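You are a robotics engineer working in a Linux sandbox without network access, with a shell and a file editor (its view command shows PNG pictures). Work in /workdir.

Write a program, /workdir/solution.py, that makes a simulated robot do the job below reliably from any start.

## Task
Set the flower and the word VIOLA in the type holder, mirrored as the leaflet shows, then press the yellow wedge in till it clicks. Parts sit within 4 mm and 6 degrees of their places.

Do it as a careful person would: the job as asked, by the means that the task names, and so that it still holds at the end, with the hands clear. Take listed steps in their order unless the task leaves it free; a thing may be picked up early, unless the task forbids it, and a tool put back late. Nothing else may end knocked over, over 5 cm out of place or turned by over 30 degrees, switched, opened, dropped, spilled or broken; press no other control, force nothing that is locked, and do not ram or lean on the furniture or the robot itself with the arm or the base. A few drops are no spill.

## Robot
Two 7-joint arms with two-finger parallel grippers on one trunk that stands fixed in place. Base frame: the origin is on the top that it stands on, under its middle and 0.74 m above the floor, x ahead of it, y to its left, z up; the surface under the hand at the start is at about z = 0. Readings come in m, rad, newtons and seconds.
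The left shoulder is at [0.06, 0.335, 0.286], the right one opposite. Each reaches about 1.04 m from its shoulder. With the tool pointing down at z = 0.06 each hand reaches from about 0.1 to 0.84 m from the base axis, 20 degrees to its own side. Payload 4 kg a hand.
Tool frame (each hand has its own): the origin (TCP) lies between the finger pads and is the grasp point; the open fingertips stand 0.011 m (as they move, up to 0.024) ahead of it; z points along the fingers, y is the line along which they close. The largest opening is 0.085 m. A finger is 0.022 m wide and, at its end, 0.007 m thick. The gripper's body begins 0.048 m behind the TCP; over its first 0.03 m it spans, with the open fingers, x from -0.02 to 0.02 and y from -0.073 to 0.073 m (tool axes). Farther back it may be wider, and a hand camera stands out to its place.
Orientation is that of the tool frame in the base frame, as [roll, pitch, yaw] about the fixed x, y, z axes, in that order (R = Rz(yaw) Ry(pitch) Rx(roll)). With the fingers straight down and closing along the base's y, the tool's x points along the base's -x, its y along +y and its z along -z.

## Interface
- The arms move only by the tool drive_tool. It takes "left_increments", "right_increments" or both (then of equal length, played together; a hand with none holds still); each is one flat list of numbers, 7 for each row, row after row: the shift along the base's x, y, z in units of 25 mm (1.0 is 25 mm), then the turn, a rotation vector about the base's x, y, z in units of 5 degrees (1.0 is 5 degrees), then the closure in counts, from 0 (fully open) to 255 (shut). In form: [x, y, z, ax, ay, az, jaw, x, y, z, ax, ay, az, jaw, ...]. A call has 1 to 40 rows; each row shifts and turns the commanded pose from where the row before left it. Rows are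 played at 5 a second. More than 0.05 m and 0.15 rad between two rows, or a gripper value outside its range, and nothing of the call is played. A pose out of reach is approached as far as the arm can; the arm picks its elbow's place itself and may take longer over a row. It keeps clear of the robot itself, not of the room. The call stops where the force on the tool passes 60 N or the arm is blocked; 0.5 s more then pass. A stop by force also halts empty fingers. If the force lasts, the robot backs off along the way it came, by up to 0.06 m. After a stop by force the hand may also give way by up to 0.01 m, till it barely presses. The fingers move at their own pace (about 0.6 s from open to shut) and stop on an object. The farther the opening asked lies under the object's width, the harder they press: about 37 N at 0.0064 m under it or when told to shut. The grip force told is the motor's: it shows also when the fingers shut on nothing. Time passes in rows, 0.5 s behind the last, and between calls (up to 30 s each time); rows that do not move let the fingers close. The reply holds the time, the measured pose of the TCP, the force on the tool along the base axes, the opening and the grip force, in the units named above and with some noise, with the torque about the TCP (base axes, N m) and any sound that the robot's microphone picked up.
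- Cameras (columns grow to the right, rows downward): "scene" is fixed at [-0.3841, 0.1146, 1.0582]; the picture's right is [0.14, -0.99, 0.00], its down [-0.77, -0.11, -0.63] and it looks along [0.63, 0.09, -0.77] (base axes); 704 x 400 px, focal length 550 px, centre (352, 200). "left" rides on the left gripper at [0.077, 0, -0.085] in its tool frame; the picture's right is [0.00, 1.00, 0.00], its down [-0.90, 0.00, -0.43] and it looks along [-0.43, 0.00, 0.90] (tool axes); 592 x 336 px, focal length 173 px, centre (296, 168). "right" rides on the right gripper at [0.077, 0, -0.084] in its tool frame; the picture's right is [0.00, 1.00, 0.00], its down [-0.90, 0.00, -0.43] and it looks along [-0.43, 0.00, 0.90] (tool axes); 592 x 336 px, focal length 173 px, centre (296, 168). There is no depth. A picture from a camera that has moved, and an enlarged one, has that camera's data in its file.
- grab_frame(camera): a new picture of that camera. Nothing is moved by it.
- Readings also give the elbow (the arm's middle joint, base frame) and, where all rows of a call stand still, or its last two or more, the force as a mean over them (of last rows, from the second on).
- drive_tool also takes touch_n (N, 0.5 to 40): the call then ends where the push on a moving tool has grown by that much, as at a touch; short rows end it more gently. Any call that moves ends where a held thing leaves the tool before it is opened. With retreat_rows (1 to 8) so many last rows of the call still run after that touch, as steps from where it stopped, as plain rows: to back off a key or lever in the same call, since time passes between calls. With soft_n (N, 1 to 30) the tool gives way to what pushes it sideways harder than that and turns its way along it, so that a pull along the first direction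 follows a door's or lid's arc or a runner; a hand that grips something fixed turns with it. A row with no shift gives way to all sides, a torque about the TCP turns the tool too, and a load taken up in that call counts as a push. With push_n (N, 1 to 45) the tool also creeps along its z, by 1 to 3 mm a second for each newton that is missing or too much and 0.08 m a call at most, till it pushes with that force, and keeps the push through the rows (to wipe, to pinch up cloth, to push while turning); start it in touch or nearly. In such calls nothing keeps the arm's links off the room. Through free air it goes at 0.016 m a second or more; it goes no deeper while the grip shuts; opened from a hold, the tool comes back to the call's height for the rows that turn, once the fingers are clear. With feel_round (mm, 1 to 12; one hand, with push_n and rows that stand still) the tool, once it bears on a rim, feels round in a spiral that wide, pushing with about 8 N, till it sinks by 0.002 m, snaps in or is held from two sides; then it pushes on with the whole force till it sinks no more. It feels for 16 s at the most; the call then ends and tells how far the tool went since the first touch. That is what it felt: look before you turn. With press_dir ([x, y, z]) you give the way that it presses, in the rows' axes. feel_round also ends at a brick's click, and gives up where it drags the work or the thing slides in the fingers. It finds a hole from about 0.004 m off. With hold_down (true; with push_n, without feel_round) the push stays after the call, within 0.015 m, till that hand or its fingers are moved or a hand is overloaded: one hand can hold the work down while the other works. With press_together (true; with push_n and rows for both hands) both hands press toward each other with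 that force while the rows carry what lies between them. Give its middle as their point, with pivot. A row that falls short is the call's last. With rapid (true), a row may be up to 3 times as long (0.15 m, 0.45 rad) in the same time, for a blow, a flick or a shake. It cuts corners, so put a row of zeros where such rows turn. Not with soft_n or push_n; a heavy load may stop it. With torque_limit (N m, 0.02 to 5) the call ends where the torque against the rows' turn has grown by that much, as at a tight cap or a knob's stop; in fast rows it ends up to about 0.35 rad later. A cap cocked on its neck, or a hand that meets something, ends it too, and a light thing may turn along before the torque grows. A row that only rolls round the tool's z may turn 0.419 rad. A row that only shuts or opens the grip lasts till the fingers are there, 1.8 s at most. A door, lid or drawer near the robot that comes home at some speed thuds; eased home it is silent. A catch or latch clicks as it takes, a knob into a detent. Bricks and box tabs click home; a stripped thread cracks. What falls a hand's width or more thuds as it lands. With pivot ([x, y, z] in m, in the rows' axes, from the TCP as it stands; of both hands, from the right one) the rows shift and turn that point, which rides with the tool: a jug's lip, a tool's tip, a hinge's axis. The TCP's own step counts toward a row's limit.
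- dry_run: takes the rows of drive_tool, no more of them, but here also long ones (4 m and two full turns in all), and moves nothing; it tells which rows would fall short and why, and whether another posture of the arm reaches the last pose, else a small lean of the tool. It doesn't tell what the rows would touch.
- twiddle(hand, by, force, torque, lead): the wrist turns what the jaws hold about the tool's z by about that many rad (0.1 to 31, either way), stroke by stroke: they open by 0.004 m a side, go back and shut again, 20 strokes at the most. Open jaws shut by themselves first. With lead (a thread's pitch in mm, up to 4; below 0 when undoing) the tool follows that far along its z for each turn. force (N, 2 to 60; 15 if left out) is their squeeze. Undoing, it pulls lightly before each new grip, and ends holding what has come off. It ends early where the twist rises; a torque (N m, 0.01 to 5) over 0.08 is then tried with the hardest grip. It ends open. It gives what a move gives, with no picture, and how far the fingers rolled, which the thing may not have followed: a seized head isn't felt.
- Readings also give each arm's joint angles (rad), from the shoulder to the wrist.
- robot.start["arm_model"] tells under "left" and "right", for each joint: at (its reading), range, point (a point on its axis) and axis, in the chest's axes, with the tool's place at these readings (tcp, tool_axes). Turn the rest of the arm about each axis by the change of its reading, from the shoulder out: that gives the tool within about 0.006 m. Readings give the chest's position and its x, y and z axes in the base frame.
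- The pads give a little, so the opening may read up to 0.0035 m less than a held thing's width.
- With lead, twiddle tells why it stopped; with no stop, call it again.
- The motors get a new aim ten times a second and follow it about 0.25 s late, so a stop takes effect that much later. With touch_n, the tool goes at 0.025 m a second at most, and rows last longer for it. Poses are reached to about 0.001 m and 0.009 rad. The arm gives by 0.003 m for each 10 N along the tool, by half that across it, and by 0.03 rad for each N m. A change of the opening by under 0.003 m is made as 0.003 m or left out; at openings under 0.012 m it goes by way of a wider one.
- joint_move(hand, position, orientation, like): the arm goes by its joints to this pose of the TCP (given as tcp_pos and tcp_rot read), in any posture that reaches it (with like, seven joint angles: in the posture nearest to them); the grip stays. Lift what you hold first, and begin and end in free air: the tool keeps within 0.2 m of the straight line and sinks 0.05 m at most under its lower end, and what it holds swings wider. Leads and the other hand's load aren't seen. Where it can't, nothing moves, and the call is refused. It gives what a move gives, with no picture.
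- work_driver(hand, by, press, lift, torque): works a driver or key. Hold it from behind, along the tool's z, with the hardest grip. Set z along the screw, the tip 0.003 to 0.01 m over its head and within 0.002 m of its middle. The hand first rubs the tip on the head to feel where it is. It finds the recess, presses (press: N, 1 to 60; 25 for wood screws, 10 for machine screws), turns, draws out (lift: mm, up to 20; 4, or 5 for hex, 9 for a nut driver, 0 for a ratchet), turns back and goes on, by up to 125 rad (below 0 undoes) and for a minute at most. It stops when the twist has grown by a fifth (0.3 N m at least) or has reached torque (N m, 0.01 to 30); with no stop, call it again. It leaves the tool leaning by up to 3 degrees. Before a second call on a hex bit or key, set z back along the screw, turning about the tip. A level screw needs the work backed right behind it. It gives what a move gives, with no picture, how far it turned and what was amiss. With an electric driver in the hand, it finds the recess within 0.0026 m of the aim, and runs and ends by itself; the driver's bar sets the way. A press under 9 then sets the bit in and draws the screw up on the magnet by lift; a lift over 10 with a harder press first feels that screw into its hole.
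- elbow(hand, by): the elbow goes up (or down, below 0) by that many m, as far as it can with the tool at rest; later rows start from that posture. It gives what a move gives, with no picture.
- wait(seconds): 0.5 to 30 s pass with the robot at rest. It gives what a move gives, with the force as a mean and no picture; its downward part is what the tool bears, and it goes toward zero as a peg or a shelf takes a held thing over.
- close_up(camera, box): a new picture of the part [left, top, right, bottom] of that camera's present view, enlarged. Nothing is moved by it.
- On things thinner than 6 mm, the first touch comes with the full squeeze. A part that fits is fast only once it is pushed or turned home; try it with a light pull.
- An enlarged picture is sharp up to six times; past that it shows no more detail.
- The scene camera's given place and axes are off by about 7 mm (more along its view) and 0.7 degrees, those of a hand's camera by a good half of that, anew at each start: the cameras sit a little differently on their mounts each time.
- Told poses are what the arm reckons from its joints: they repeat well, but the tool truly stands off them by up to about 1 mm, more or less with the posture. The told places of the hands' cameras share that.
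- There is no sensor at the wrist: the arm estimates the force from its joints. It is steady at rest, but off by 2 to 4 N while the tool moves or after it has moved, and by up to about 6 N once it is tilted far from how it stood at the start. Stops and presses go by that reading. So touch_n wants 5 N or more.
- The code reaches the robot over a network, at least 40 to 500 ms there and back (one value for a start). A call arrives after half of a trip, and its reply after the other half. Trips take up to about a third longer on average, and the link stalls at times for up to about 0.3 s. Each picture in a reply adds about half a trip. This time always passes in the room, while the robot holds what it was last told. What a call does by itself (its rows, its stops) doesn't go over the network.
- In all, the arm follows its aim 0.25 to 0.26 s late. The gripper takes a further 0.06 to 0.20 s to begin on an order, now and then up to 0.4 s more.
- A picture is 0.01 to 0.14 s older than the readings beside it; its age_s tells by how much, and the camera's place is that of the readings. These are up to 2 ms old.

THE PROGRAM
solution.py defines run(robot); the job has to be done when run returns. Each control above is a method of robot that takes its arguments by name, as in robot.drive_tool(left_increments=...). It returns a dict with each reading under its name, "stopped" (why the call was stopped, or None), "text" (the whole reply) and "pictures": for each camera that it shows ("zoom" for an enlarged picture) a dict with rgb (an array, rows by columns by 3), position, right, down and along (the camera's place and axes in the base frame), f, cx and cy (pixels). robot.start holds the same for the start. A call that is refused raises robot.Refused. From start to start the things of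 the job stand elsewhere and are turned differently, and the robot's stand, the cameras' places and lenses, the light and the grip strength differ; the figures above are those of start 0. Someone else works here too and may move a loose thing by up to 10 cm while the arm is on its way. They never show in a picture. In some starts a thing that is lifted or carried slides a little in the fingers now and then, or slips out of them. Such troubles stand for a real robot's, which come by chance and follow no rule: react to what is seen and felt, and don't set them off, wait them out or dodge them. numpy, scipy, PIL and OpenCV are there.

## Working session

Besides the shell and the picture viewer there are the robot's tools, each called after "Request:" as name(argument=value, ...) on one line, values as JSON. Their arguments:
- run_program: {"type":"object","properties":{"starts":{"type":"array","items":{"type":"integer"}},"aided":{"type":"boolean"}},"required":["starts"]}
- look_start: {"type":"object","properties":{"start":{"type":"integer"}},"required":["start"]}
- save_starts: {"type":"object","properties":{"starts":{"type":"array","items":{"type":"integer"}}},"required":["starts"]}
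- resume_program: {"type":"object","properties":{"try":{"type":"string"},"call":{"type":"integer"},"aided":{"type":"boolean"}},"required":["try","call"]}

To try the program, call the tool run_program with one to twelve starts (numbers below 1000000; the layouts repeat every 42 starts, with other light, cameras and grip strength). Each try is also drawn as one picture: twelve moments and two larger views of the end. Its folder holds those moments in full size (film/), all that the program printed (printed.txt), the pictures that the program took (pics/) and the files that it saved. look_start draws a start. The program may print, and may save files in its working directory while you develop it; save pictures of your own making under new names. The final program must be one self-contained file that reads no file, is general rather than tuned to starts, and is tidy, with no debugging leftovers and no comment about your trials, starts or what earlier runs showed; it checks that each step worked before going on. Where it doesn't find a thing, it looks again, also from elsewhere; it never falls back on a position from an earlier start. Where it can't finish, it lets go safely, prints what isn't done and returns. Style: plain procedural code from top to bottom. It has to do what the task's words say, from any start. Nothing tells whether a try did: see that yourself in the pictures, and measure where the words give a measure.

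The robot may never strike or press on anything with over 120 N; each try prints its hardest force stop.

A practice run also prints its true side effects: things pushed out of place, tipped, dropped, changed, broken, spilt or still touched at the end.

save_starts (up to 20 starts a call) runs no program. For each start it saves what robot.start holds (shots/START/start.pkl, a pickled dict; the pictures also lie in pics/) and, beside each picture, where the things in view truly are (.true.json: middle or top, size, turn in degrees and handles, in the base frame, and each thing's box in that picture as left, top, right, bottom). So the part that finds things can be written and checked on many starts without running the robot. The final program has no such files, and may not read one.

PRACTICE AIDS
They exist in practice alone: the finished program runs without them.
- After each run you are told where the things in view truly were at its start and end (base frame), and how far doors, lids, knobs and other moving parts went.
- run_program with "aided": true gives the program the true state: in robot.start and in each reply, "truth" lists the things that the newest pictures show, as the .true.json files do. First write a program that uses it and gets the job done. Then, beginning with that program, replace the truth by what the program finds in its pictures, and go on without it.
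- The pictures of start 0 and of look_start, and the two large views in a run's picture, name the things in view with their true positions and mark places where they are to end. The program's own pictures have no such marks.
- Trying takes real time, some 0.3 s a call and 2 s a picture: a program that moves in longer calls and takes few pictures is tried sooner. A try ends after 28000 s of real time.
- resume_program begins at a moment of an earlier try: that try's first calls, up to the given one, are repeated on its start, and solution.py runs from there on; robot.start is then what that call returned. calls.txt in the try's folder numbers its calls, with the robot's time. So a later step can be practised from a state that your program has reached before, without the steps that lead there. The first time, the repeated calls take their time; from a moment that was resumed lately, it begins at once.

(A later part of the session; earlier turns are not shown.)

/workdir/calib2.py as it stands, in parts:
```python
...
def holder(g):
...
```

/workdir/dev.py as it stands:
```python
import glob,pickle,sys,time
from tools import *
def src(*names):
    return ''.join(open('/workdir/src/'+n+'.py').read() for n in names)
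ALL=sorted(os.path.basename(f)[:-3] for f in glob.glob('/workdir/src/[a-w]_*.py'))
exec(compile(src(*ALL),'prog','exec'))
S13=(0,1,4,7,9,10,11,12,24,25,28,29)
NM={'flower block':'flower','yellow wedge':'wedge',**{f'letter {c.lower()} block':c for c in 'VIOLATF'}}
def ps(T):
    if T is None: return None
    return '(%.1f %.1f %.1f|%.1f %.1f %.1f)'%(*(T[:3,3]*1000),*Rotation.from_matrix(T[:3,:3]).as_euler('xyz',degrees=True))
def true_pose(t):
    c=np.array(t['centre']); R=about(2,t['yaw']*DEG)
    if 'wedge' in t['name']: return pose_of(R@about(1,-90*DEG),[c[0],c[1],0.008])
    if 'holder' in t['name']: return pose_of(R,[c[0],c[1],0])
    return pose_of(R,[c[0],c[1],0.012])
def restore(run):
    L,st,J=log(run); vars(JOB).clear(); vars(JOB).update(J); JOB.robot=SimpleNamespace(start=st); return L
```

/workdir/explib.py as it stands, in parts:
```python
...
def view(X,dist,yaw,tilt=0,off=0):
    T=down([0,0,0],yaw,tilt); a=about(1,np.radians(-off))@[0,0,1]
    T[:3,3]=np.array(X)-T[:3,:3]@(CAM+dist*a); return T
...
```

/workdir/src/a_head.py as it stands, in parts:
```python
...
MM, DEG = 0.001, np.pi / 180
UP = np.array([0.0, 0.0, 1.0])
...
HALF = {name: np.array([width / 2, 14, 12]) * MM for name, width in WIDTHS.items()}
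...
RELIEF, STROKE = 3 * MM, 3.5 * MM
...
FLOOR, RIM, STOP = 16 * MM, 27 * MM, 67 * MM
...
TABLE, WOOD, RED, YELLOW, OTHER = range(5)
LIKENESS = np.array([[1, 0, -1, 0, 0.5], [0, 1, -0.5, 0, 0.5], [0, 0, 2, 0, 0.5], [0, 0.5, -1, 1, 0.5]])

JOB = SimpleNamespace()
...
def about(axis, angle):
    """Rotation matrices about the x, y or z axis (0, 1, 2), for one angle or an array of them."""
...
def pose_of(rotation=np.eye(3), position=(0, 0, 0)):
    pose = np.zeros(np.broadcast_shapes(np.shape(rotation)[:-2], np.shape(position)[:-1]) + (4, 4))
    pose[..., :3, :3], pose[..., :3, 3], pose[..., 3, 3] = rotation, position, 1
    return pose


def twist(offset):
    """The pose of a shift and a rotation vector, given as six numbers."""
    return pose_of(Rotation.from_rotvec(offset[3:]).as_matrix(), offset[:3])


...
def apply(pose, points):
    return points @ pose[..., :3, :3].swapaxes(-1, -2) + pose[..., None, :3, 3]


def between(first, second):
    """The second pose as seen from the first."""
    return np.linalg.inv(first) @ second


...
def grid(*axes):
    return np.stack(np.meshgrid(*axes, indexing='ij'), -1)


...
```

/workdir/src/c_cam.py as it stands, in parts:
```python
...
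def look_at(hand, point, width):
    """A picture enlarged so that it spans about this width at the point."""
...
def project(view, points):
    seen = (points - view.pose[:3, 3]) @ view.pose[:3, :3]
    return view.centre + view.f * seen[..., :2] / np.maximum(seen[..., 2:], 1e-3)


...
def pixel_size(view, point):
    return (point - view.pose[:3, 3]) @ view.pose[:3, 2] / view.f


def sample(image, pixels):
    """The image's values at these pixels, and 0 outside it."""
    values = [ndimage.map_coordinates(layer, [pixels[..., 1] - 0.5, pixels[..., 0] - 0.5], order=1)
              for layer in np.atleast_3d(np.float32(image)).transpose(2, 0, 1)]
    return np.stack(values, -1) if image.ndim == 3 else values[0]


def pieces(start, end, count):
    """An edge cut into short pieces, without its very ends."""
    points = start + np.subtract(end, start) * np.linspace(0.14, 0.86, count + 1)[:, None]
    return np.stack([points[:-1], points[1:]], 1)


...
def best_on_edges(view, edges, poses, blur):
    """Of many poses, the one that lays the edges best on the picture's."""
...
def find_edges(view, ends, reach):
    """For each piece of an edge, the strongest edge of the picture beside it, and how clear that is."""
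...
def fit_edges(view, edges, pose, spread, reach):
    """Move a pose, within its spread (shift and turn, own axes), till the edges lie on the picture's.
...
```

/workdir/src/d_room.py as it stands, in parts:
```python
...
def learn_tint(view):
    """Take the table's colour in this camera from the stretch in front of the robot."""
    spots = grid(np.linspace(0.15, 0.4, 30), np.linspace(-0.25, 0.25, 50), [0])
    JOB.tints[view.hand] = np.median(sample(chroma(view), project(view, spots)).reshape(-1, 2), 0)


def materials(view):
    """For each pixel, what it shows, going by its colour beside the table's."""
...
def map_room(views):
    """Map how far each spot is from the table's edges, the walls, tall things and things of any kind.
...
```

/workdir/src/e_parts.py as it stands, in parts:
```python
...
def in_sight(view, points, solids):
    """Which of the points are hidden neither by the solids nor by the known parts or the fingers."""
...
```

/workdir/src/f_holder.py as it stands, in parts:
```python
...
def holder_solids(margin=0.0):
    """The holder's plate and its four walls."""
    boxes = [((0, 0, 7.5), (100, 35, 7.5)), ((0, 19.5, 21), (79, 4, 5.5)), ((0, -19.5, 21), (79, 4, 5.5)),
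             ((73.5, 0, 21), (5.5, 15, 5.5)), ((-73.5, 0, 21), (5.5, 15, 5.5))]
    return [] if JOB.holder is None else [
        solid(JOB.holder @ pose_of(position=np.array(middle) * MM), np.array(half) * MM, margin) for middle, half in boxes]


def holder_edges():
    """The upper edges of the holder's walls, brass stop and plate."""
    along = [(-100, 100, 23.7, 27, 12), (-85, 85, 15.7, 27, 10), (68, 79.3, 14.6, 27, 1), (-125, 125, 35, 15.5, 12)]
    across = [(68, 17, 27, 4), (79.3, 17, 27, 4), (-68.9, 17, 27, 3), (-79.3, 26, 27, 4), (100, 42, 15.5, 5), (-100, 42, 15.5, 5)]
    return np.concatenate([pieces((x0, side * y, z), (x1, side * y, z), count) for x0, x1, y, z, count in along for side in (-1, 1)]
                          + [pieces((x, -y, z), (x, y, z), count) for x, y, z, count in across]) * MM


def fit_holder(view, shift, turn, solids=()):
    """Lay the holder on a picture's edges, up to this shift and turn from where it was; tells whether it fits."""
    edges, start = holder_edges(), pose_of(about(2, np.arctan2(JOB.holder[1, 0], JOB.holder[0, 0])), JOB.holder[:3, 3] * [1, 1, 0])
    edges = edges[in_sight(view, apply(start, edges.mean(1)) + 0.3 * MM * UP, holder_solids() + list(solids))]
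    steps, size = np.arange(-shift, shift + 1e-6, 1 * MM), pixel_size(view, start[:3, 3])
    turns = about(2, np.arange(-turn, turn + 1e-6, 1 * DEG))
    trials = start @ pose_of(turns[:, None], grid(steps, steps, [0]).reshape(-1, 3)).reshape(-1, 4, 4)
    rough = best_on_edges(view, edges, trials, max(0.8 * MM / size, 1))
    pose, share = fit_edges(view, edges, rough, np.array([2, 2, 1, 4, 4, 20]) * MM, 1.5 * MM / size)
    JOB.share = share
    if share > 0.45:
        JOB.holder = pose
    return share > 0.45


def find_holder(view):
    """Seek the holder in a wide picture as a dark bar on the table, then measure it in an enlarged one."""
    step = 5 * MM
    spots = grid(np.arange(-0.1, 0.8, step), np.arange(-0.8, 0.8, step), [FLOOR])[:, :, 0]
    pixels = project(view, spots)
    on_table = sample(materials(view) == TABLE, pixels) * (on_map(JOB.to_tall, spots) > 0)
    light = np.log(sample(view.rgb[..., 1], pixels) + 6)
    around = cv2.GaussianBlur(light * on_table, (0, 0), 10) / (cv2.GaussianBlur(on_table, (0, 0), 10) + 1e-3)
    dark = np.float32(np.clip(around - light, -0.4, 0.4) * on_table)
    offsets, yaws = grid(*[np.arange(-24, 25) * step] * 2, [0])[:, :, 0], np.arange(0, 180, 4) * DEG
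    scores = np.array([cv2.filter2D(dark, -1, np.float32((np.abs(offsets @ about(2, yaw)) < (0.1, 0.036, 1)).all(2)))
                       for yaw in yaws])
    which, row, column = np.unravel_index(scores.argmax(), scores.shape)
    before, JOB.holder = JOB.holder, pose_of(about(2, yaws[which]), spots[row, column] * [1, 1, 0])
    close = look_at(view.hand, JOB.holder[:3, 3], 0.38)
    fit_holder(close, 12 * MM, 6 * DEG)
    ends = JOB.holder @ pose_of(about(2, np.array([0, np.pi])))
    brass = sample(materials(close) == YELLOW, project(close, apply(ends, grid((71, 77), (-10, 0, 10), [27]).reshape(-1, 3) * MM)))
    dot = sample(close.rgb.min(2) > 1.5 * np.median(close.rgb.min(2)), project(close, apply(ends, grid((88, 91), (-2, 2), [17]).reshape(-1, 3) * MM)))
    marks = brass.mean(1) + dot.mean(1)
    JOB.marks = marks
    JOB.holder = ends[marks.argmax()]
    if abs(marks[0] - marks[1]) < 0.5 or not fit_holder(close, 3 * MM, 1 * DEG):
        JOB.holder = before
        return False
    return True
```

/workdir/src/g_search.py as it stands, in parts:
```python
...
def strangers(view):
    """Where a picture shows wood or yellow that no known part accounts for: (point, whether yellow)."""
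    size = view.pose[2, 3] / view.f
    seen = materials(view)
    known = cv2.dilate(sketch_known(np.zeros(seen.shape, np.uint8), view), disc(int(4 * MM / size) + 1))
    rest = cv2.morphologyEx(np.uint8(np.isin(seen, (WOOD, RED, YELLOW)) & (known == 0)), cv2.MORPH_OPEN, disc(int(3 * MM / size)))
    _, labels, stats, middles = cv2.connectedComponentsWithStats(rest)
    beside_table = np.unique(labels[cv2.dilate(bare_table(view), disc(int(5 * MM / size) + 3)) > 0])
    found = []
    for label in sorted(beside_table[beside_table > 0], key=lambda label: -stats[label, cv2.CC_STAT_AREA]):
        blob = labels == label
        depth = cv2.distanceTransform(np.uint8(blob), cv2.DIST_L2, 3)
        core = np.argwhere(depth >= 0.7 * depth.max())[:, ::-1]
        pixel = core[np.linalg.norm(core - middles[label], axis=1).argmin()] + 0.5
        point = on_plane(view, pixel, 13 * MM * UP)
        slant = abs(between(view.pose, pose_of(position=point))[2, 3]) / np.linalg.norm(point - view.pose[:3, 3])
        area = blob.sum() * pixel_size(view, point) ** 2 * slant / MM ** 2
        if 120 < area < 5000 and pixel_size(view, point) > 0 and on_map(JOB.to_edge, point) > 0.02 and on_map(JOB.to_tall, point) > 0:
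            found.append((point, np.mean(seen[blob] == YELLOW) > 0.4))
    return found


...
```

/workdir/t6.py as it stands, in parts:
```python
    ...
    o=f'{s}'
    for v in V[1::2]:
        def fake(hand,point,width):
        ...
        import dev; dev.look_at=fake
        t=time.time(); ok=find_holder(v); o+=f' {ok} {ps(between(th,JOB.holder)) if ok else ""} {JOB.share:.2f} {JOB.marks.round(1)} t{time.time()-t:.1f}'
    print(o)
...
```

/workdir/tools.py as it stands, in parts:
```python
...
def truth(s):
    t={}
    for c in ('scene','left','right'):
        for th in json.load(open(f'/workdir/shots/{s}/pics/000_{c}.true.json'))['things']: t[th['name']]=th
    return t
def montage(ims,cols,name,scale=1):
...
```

```bash
cd /workdir && python3 - <<'EOF'
p='/workdir/src/f_holder.py'; s=open(p).read()
a=s.index("def holder_edges"); b=s.index("def find_holder")
s=s[:a]+'''def holder_edges():
    """The edges of the holder's walls, brass stop and plate: along it (x from, x to, y, z) and across it (x, y, z)."""
    along = [(-100, 100, 23.7, 27), (-100, 100, 24, 16), (-85, 85, 15.7, 27), (-85, 85, 14.6, 16), (68, 79.3, 14.6, 27),
             (-125, 125, 35, 15.5), (-125, 125, 36, 0.5)]
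    across = [(68, 17, 27), (79.3, 17, 27), (67, 17, 16), (-68.9, 17, 27), (-79.3, 26, 27), (100, 42, 15.5), (-100, 42, 15.5)]
    return np.concatenate([pieces((start, side * y, z), (end, side * y, z), int((end - start) / 18) + 1)
                           for start, end, y, z in along for side in (-1, 1)]
                          + [pieces((x, -y, z), (x, y, z), 4) for x, y, z in across]) * MM


def fit_holder(view, shift, turns, solids=()):
    """Lay the holder on a picture, up to this shift and by one of these turns from where it was; tells whether it fits.

    The brass stop, the white dot and the parts already set give the rough place, the edges the exact one.
    """
    def shown(points):
        return in_sight(view, apply(start, points) + 0.5 * MM * UP, holder_solids() + list(solids))

    start = pose_of(about(2, np.arctan2(JOB.holder[1, 0], JOB.holder[0, 0])), JOB.holder[:3, 3] * [1, 1, 0])
    size, steps = pixel_size(view, start[:3, 3]), np.arange(-shift, shift + 0.1 * MM, 1 * MM)
    trials = start @ pose_of(about(2, turns)[:, None], grid(steps, steps, [0]).reshape(-1, 3)).reshape(-1, 4, 4)
    tops = [apply(pose, grid([0], (-0.011, 0.011), [HALF[name][2] + RELIEF]).reshape(-1, 3)) for name, pose in JOB.set.items()]
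    marks = [(np.vstack([grid((70, 77), (-12, 0, 12), [RIM / MM]).reshape(-1, 3) * MM, *tops]), np.isin(materials(view), WARM)),
             (grid((87, 91), (-2, 2), [17]).reshape(-1, 3) * MM, view.rgb.min(2) > 1.5 * np.median(view.rgb.min(2)))]
    hits = sum(sample(mask, project(view, apply(trials, points[shown(points)]))).sum(1) for points, mask in marks)
    edges = holder_edges()
    edges = edges[shown(edges.mean(1))]
    rough = best_on_edges(view, edges, trials[hits > hits.max() - 1.5], max(0.8 * MM / size, 1))
    pose, share = fit_edges(view, edges, rough, np.array([2, 2, 1, 4, 4, 20]) * MM, 1.5 * MM / size)
    JOB.share = share, hits.max()
    if share > 0.45:
        JOB.holder = pose
    return share > 0.45 and hits.max()


'''+s[b:]
a=s.index("    fit_holder(close, 12 * MM")
s=s[:a]+'''    turns = np.arange(-8, 9, 2) * DEG
    if fit_holder(close, 28 * MM, np.r_[turns, turns + np.pi]) > 5 and fit_holder(close, 2 * MM, turns / 8):
        return True
    JOB.holder = before
    return False
'''
s=s.replace("look_at(view.hand, JOB.holder[:3, 3], 0.38)","look_at(view.hand, JOB.holder[:3, 3], 0.42)")
open(p,'w').write(s)
p='/workdir/src/a_head.py'; s=open(p).read()
s=s.replace("LIKENESS =","WARM = (WOOD, RED, YELLOW)\nLIKENESS =")
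open(p,'w').write(s)
p='/workdir/src/g_search.py'; s=open(p).read()
s=s.replace("np.isin(seen, (WOOD, RED, YELLOW))","np.isin(seen, WARM)")
open(p,'w').write(s)
EOF
sed -i 's/{JOB.share:.2f} {JOB.marks.round(1)}/{np.round(JOB.share,2)}/; s/^    for v in V\[1::2\]:\n        P=/XX/' t6.py
python3 - <<'EOF'
s=open('/workdir/t6.py').read()
s=s[:s.rindex("    for v in V[1::2]:")]
open('/workdir/t6.py','w').write(s)
EOF
python3 t6.py
```

```text
0 seed[-5.0, 5.0]180 True (-2.5 2.8 1.4|0.4 0.2 0.2) [ 0.5 10. ] t0.4 seed[2.0, 11.0]180 True (-2.6 2.8 1.6|0.4 0.2 0.3) [ 0.48 10.  ] t0.3
1 seed[7.0, -3.0]1 True (2.5 -2.5 -0.5|-0.5 -0.1 -0.4) [ 0.79 10.  ] t0.3 seed[1.0, -11.0]1 True (2.5 -2.5 -0.5|-0.5 -0.1 -0.4) [ 0.79 10.  ] t0.3
4 seed[-10.0, 19.0]180 True (-0.6 2.8 -2.6|0.0 -0.0 -0.1) [ 0.71 10.  ] t0.3 seed[6.0, 11.0]180 True (-0.6 2.8 -2.6|0.0 -0.0 -0.1) [ 0.71 10.  ] t0.3
7 seed[6.0, -17.0]1 True (2.3 -2.0 0.1|0.5 0.1 0.3) [ 0.83 10.  ] t0.3 seed[-9.0, -23.0]3 True (2.3 -2.0 0.1|0.5 0.1 0.3) [ 0.83 10.  ] t0.3
9 seed[-12.0, 9.0]178 True (-0.1 1.6 -1.1|-0.2 0.0 -0.5) [ 0.81 10.  ] t0.3 seed[7.0, 5.0]178 True (-0.1 1.6 -1.1|-0.2 0.0 -0.5) [ 0.81 10.  ] t0.3
10 seed[20.0, 11.0]178 True (1.3 1.4 -0.9|-0.1 -0.1 -0.6) [ 0.75 10.  ] t0.3 seed[14.0, -11.0]178 True (1.3 1.4 -0.9|-0.1 -0.1 -0.6) [ 0.75 10.  ] t0.3
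11 seed[-15.0, 17.0]178 False  [ 0.43 10.  ] t0.3 seed[5.0, 2.0]178 False  [ 0.37 10.  ] t0.3
12 seed[-13.0, 12.0]178 True (1.6 3.5 -1.8|0.2 0.2 -0.3) [ 0.66 10.  ] t0.4 seed[8.0, 4.0]178 True (1.6 3.5 -1.8|0.2 0.2 -0.3) [ 0.66 10.  ] t0.3
24 seed[-1.0, 7.0]179 True (0.6 1.2 0.1|0.7 0.0 -0.1) [ 0.58 10.  ] t0.3 seed[10.0, 16.0]179 True (0.6 1.2 0.3|0.7 0.0 -0.1) [ 0.57 10.  ] t0.3
25 seed[-9.0, -15.0]2 True (-3.3 -1.0 -0.9|0.1 0.1 0.2) [ 0.72 10.  ] t0.3 seed[-7.0, 5.0]2 True (-3.3 -1.1 -0.8|0.1 0.1 0.2) [ 0.72 10.  ] t0.3
28 seed[-12.0, 5.0]178 False  [ 0.44 10.  ] t0.2 seed[4.0, 3.0]178 True (0.6 2.2 -3.0|0.3 0.1 0.5) [ 0.72 10.  ] t0.3
29 seed[5.0, 1.0]180 True (1.7 2.3 -0.2|0.5 0.0 -0.0) [ 0.76 10.  ] t0.4 seed[16.0, -11.0]176 True (1.7 2.3 -0.2|0.5 0.0 -0.0) [ 0.76 10.  ] t0.3
```

```bash
cd /workdir && cat >> t3.py <<'EOF'
def hov(v,pose,z=2,gain=1.6,E=None):
    im=cv2.resize(np.clip(v.rgb*gain,0,255).astype(np.uint8),None,fx=z,fy=z,interpolation=cv2.INTER_CUBIC)
    for e in project(v,apply(pose,(holder_edges() if E is None else E).reshape(-1,3))).reshape(-1,2,2): cv2.circle(im,tuple(np.int32((e.mean(0)*z-0.5)*16)),20,(255,0,255),-1,shift=4)
    return im
EOF
cat > t7.py <<'EOF'
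from t3 import *
import dev
ims=[]
fe=dev.fit_edges
def spy(view,edges,pose,spread,reach):
    r=fe(view,edges,pose,spread,reach); print('  rough',ps(between(th,pose)),'fit',ps(between(th,r[0])),round(r[1],2),len(edges)); ims.append(hov(view,r[0],E=edges)[100:600,200:1000]); return r
dev.fit_edges=spy
for s in (11,28,0):
    L=restore(f'013_start{s}'); JOB.tints={}; JOB.holder=None; JOB.places={}; JOB.set={}
    V=[v for v in L if v.f<200]; learn_tint(V[1]); learn_tint(V[3]); map_room(V); T=truth(s); th=true_pose(T['type holder'])
    hv=[v for v in L if getattr(v,'what','')=='type holder'][0]; dev.look_at=lambda *a:hv
    print(s,find_holder(V[1]))
montage(ims[:4],2,'m.png')
EOF
python3 t7.py
```

```text
  rough (-1.8 10.5 0.0|0.0 0.0 -2.0) fit (-0.8 10.5 -0.0|-0.2 0.1 -1.4) 0.43 138
11 False
  rough (0.0 8.8 0.0|0.0 0.0 -2.0) fit (-0.4 8.9 -0.6|-0.1 -0.0 -1.5) 0.44 134
28 False
  rough (-2.4 2.5 0.0|0.0 0.0 -0.0) fit (-2.3 3.1 0.9|0.4 0.1 -0.1) 0.57 174
  rough (-2.3 2.1 0.0|0.0 0.0 0.4) fit (-2.5 2.8 1.4|0.4 0.2 0.2) 0.5 167
0 True
```

View /workdir/m.png

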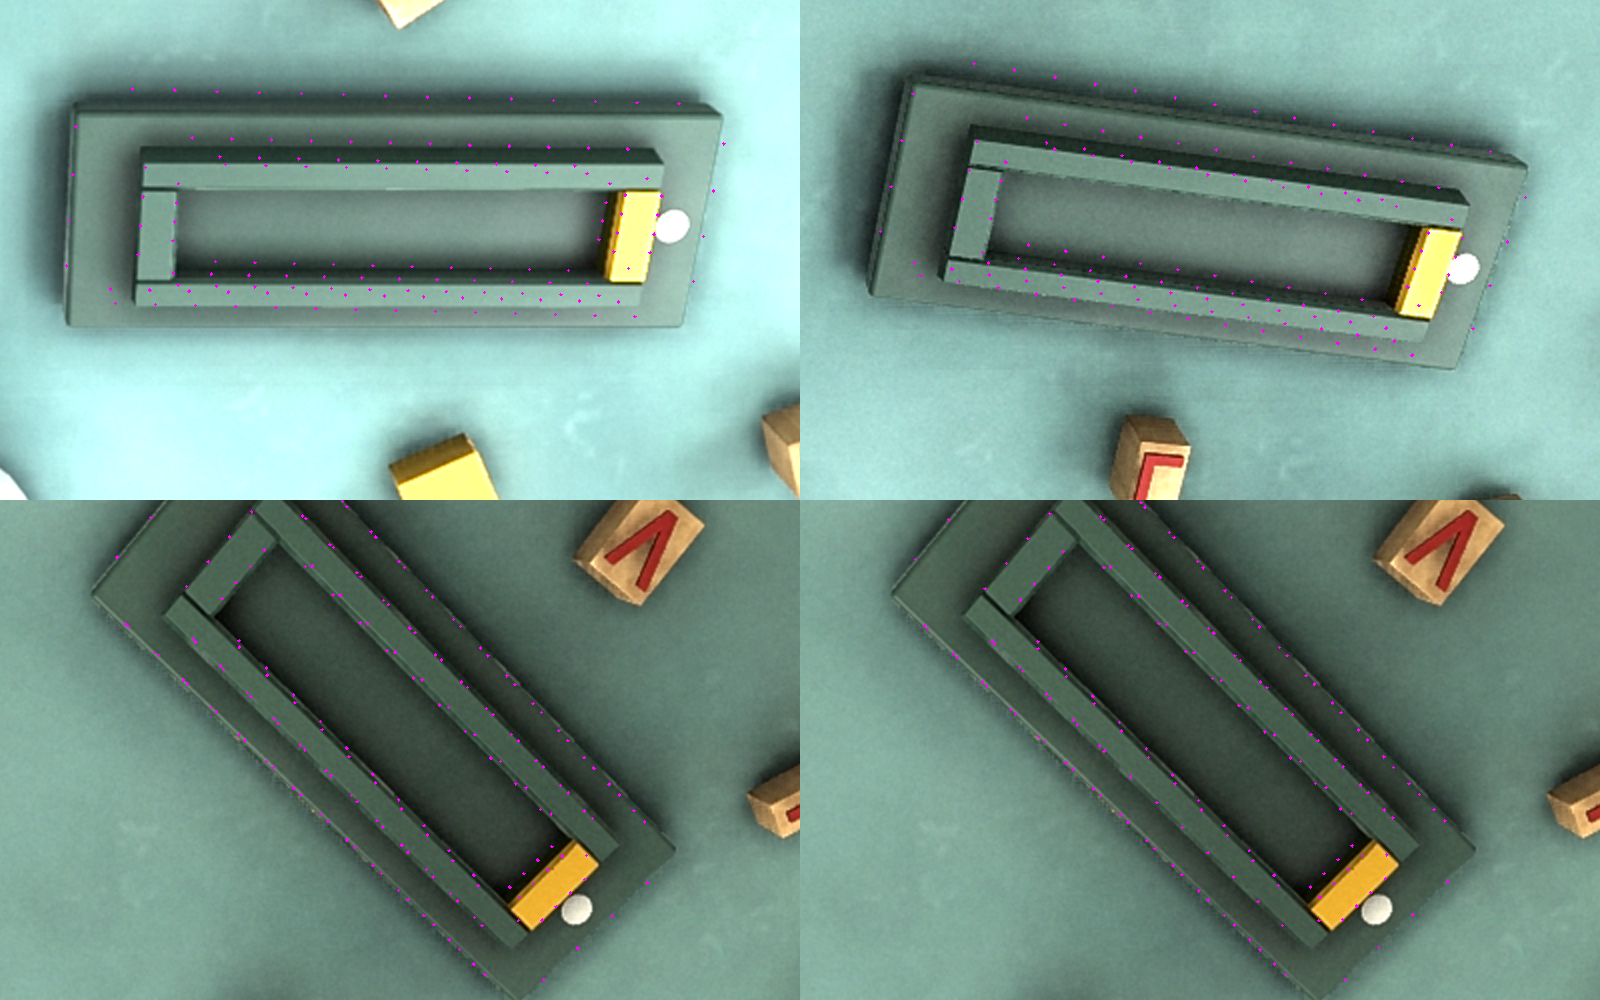

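```bash
cd /workdir && python3 - <<'EOF'
p='/workdir/src/f_holder.py'; s=open(p).read()
s=s.replace('''    def shown(points):
        return in_sight(view, apply(start, points) + 0.5 * MM * UP, holder_solids() + list(solids))

    start = pose_of''','''    def shown(points):
        return in_sight(view, apply(JOB.holder, points) + 0.5 * MM * UP, holder_solids() + list(solids))

    start = pose_of''')
s=s.replace('''    edges = holder_edges()
    edges = edges[shown(edges.mean(1))]
    rough = best_on_edges(view, edges, trials[hits > hits.max() - 1.5], max(0.8 * MM / size, 1))
    pose, share = fit_edges(view, edges, rough, np.array([2, 2, 1, 4, 4, 20]) * MM, 1.5 * MM / size)
    JOB.share = share, hits.max()
    if share > 0.45:
        JOB.holder = pose
''','''    likely, edges = trials[hits > hits.max() - 1.5], holder_edges()
    JOB.holder = likely[len(likely) // 2]
    edges = edges[shown(edges.mean(1))]
    rough = best_on_edges(view, edges, likely, max(0.8 * MM / size, 1))
    pose, share = fit_edges(view, edges, rough, np.array([2, 2, 1, 4, 4, 20]) * MM, 1.5 * MM / size)
    JOB.share = share, hits.max()
    JOB.holder = pose if share > 0.45 else start
''')
open(p,'w').write(s)
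EOF
python3 t6.py | cut -c1-90
cat > t5.py <<'EOF'
from t3 import *
from scipy.optimize import least_squares
AL={'wo':(-100,100,23.7,27),'wob':(-100,100,24,16),'wi':(-85,85,15.7,27),'wib':(-85,85,14.6,16),'bs':(68,79.3,14.6,27),'pt':(-125,125,35,15.5),'pb':(-125,125,36,0.5)}
AC={'b0':(68,17,27),'b1':(79.3,17,27),'bb':(67,17,16),'ei':(-68.9,17,27),'eo':(-79.3,26,27),'pd':(100,42,15.5),'pe':(-100,42,15.5)}
K=list(AL)+list(AC)
def build(d):
    E=[];I=[]
    for i,k in enumerate(K):
        if k in AL:
            a,b,y,z=AL[k]; e=np.concatenate([pieces((a,s*(y+d[i,0]),z+d[i,1]),(b,s*(y+d[i,0]),z+d[i,1]),int((b-a)/18)+1) for s in(-1,1)])
        else:
            x,y,z=AC[k]; e=pieces((x+d[i,0],-y,z+d[i,1]),(x+d[i,0],y,z+d[i,1]),4)
        E.append(e); I+=[i]*len(e)
    return np.concatenate(E)*MM,np.array(I)
VS=[]
for s in S13:
    L=restore(f'013_start{s}'); JOB.tints={}; JOB.holder=None; JOB.places={}; JOB.set={}
    V=[v for v in L if v.f<200]; learn_tint(V[1]); learn_tint(V[3]); JOB.holder=true_pose(truth(s)['type holder'])
    v=[v for v in L if getattr(v,'what','')=='type holder'][0]; fit_holder(v,6*MM,np.arange(-1,2)*DEG)
    E,I=build(np.zeros((len(K),2))); vis=in_sight(v,apply(JOB.holder,E.mean(1))+0.5*MM*UP,holder_solids())
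    VS.append([v,JOB.holder,vis])
d=np.zeros((len(K),2))
for it,reach in enumerate((3,3,2,2)):
    E,I=build(d); O=[]
    for v,p,vis in VS:
        f,n,c,i=find_edges(v,project(v,apply(p,E)),reach); O.append((f,n,c*vis))
    def res(x):
        dd=x[:2*len(K)].reshape(-1,2); M=build(dd)[0].mean(1); P=x[2*len(K):].reshape(-1,6)
        r=[((project(v,apply(p@twist(q*[1e-3,1e-3,1e-3,1e-3,1e-3,1e-3]),M))-f)*n).sum(1)*np.sqrt(c)*2 for (v,p,vis),(f,n,c),q in zip(VS,O,P)]
        return np.concatenate(r+[dd[:,0]/2,dd[:,1]/2,dd[[0,2,4,7,8,10,11],1]*5,(P/[9,9,3,4,4,50]).ravel()])
    x=least_squares(res,np.r_[d.ravel(),np.zeros(6*len(VS))],loss='cauchy').x
    d=x[:2*len(K)].reshape(-1,2)
    for V,q in zip(VS,x[2*len(K):].reshape(-1,6)): V[1]=V[1]@twist(q*1e-3)
r=res(np.r_[d.ravel(),np.zeros(6*len(VS))])[:len(VS)*len(I)].reshape(len(VS),-1)/2; C=np.array([o[2] for o in O]); VI=np.array([V[2] for V in VS])
for i,k in enumerate(K):
    m=C[:,I==i]>0
    print(k,(np.array(AL[k][2:] if k in AL else (AC[k][0],AC[k][2]))+d[i]).round(1),'clear %.2f'%(m.sum()/VI[:,I==i].sum()),'rms %.2f'%np.sqrt((r[:,I==i][m]**2).mean()))
EOF
python3 t5.py
```

```text
0 seed[-5.0, 5.0]180 False  [ 0.45 10.  ] t0.4 seed[2.0, 11.0]180 True (-2.6 2.8 1.6|0.4 0
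1 seed[7.0, -3.0]1 True (2.5 -2.5 -0.5|-0.5 -0.1 -0.4) [ 0.79 10.  ] t0.3 seed[1.0, -11.0]
4 seed[-10.0, 19.0]180 True (-0.6 2.8 -2.6|0.0 -0.0 -0.1) [ 0.71 10.  ] t0.3 seed[6.0, 11.
7 seed[6.0, -17.0]1 True (2.3 -2.0 0.1|0.5 0.1 0.3) [ 0.83 10.  ] t0.3 seed[-9.0, -23.0]3 
9 seed[-12.0, 9.0]178 True (-0.1 1.6 -1.1|-0.2 0.0 -0.5) [ 0.81 10.  ] t0.3 seed[7.0, 5.0]
10 seed[20.0, 11.0]178 True (1.3 1.4 -0.9|-0.1 -0.1 -0.6) [ 0.75 10.  ] t0.3 seed[14.0, -1
11 seed[-15.0, 17.0]178 True (-0.7 4.3 -0.5|0.2 0.2 0.1) [ 0.72 10.  ] t0.3 seed[5.0, 2.0]
12 seed[-13.0, 12.0]178 True (1.6 3.5 -1.8|0.2 0.2 -0.3) [ 0.66 10.  ] t0.3 seed[8.0, 4.0]
24 seed[-1.0, 7.0]179 True (1.1 1.2 -1.0|0.7 0.1 -0.1) [ 0.64 10.  ] t0.3 seed[10.0, 16.0]
25 seed[-9.0, -15.0]2 True (-3.3 -1.0 -0.9|0.1 0.1 0.2) [ 0.72 10.  ] t0.3 seed[-7.0, 5.0]
28 seed[-12.0, 5.0]178 True (0.6 2.2 -3.0|0.3 0.1 0.5) [ 0.72 10.  ] t0.3 seed[4.0, 3.0]17
29 seed[5.0, 1.0]180 True (1.8 2.3 -0.1|0.5 0.0 -0.0) [ 0.76 10.  ] t0.3 seed[16.0, -11.0]
wo [23.6 26.6] clear 0.99 rms 0.36
wob [25.4 15.5] clear 0.82 rms 0.68
wi [15.7 27.1] clear 0.96 rms 0.44
wib [14.1 16.6] clear 0.86 rms 0.72
bs [14.6 27. ] clear 1.00 rms 0.25
pt [35.3 15.8] clear 0.97 rms 0.84
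pb [35.5  1.9] clear 0.77 rms 0.47
b0 [68.3 27. ] clear 0.94 rms 0.26
b1 [79.1 26.8] clear 1.00 rms 0.37
bb [67.6 15.3] clear 0.62 rms 0.38
ei [-68.8  28.3] clear 0.92 rms 0.53
eo [-79.9  27. ] clear 0.98 rms 0.34
pd [98.9 15.4] clear 0.94 rms 0.70
pe [-99.3  16.3] clear 1.00 rms 0.54
```

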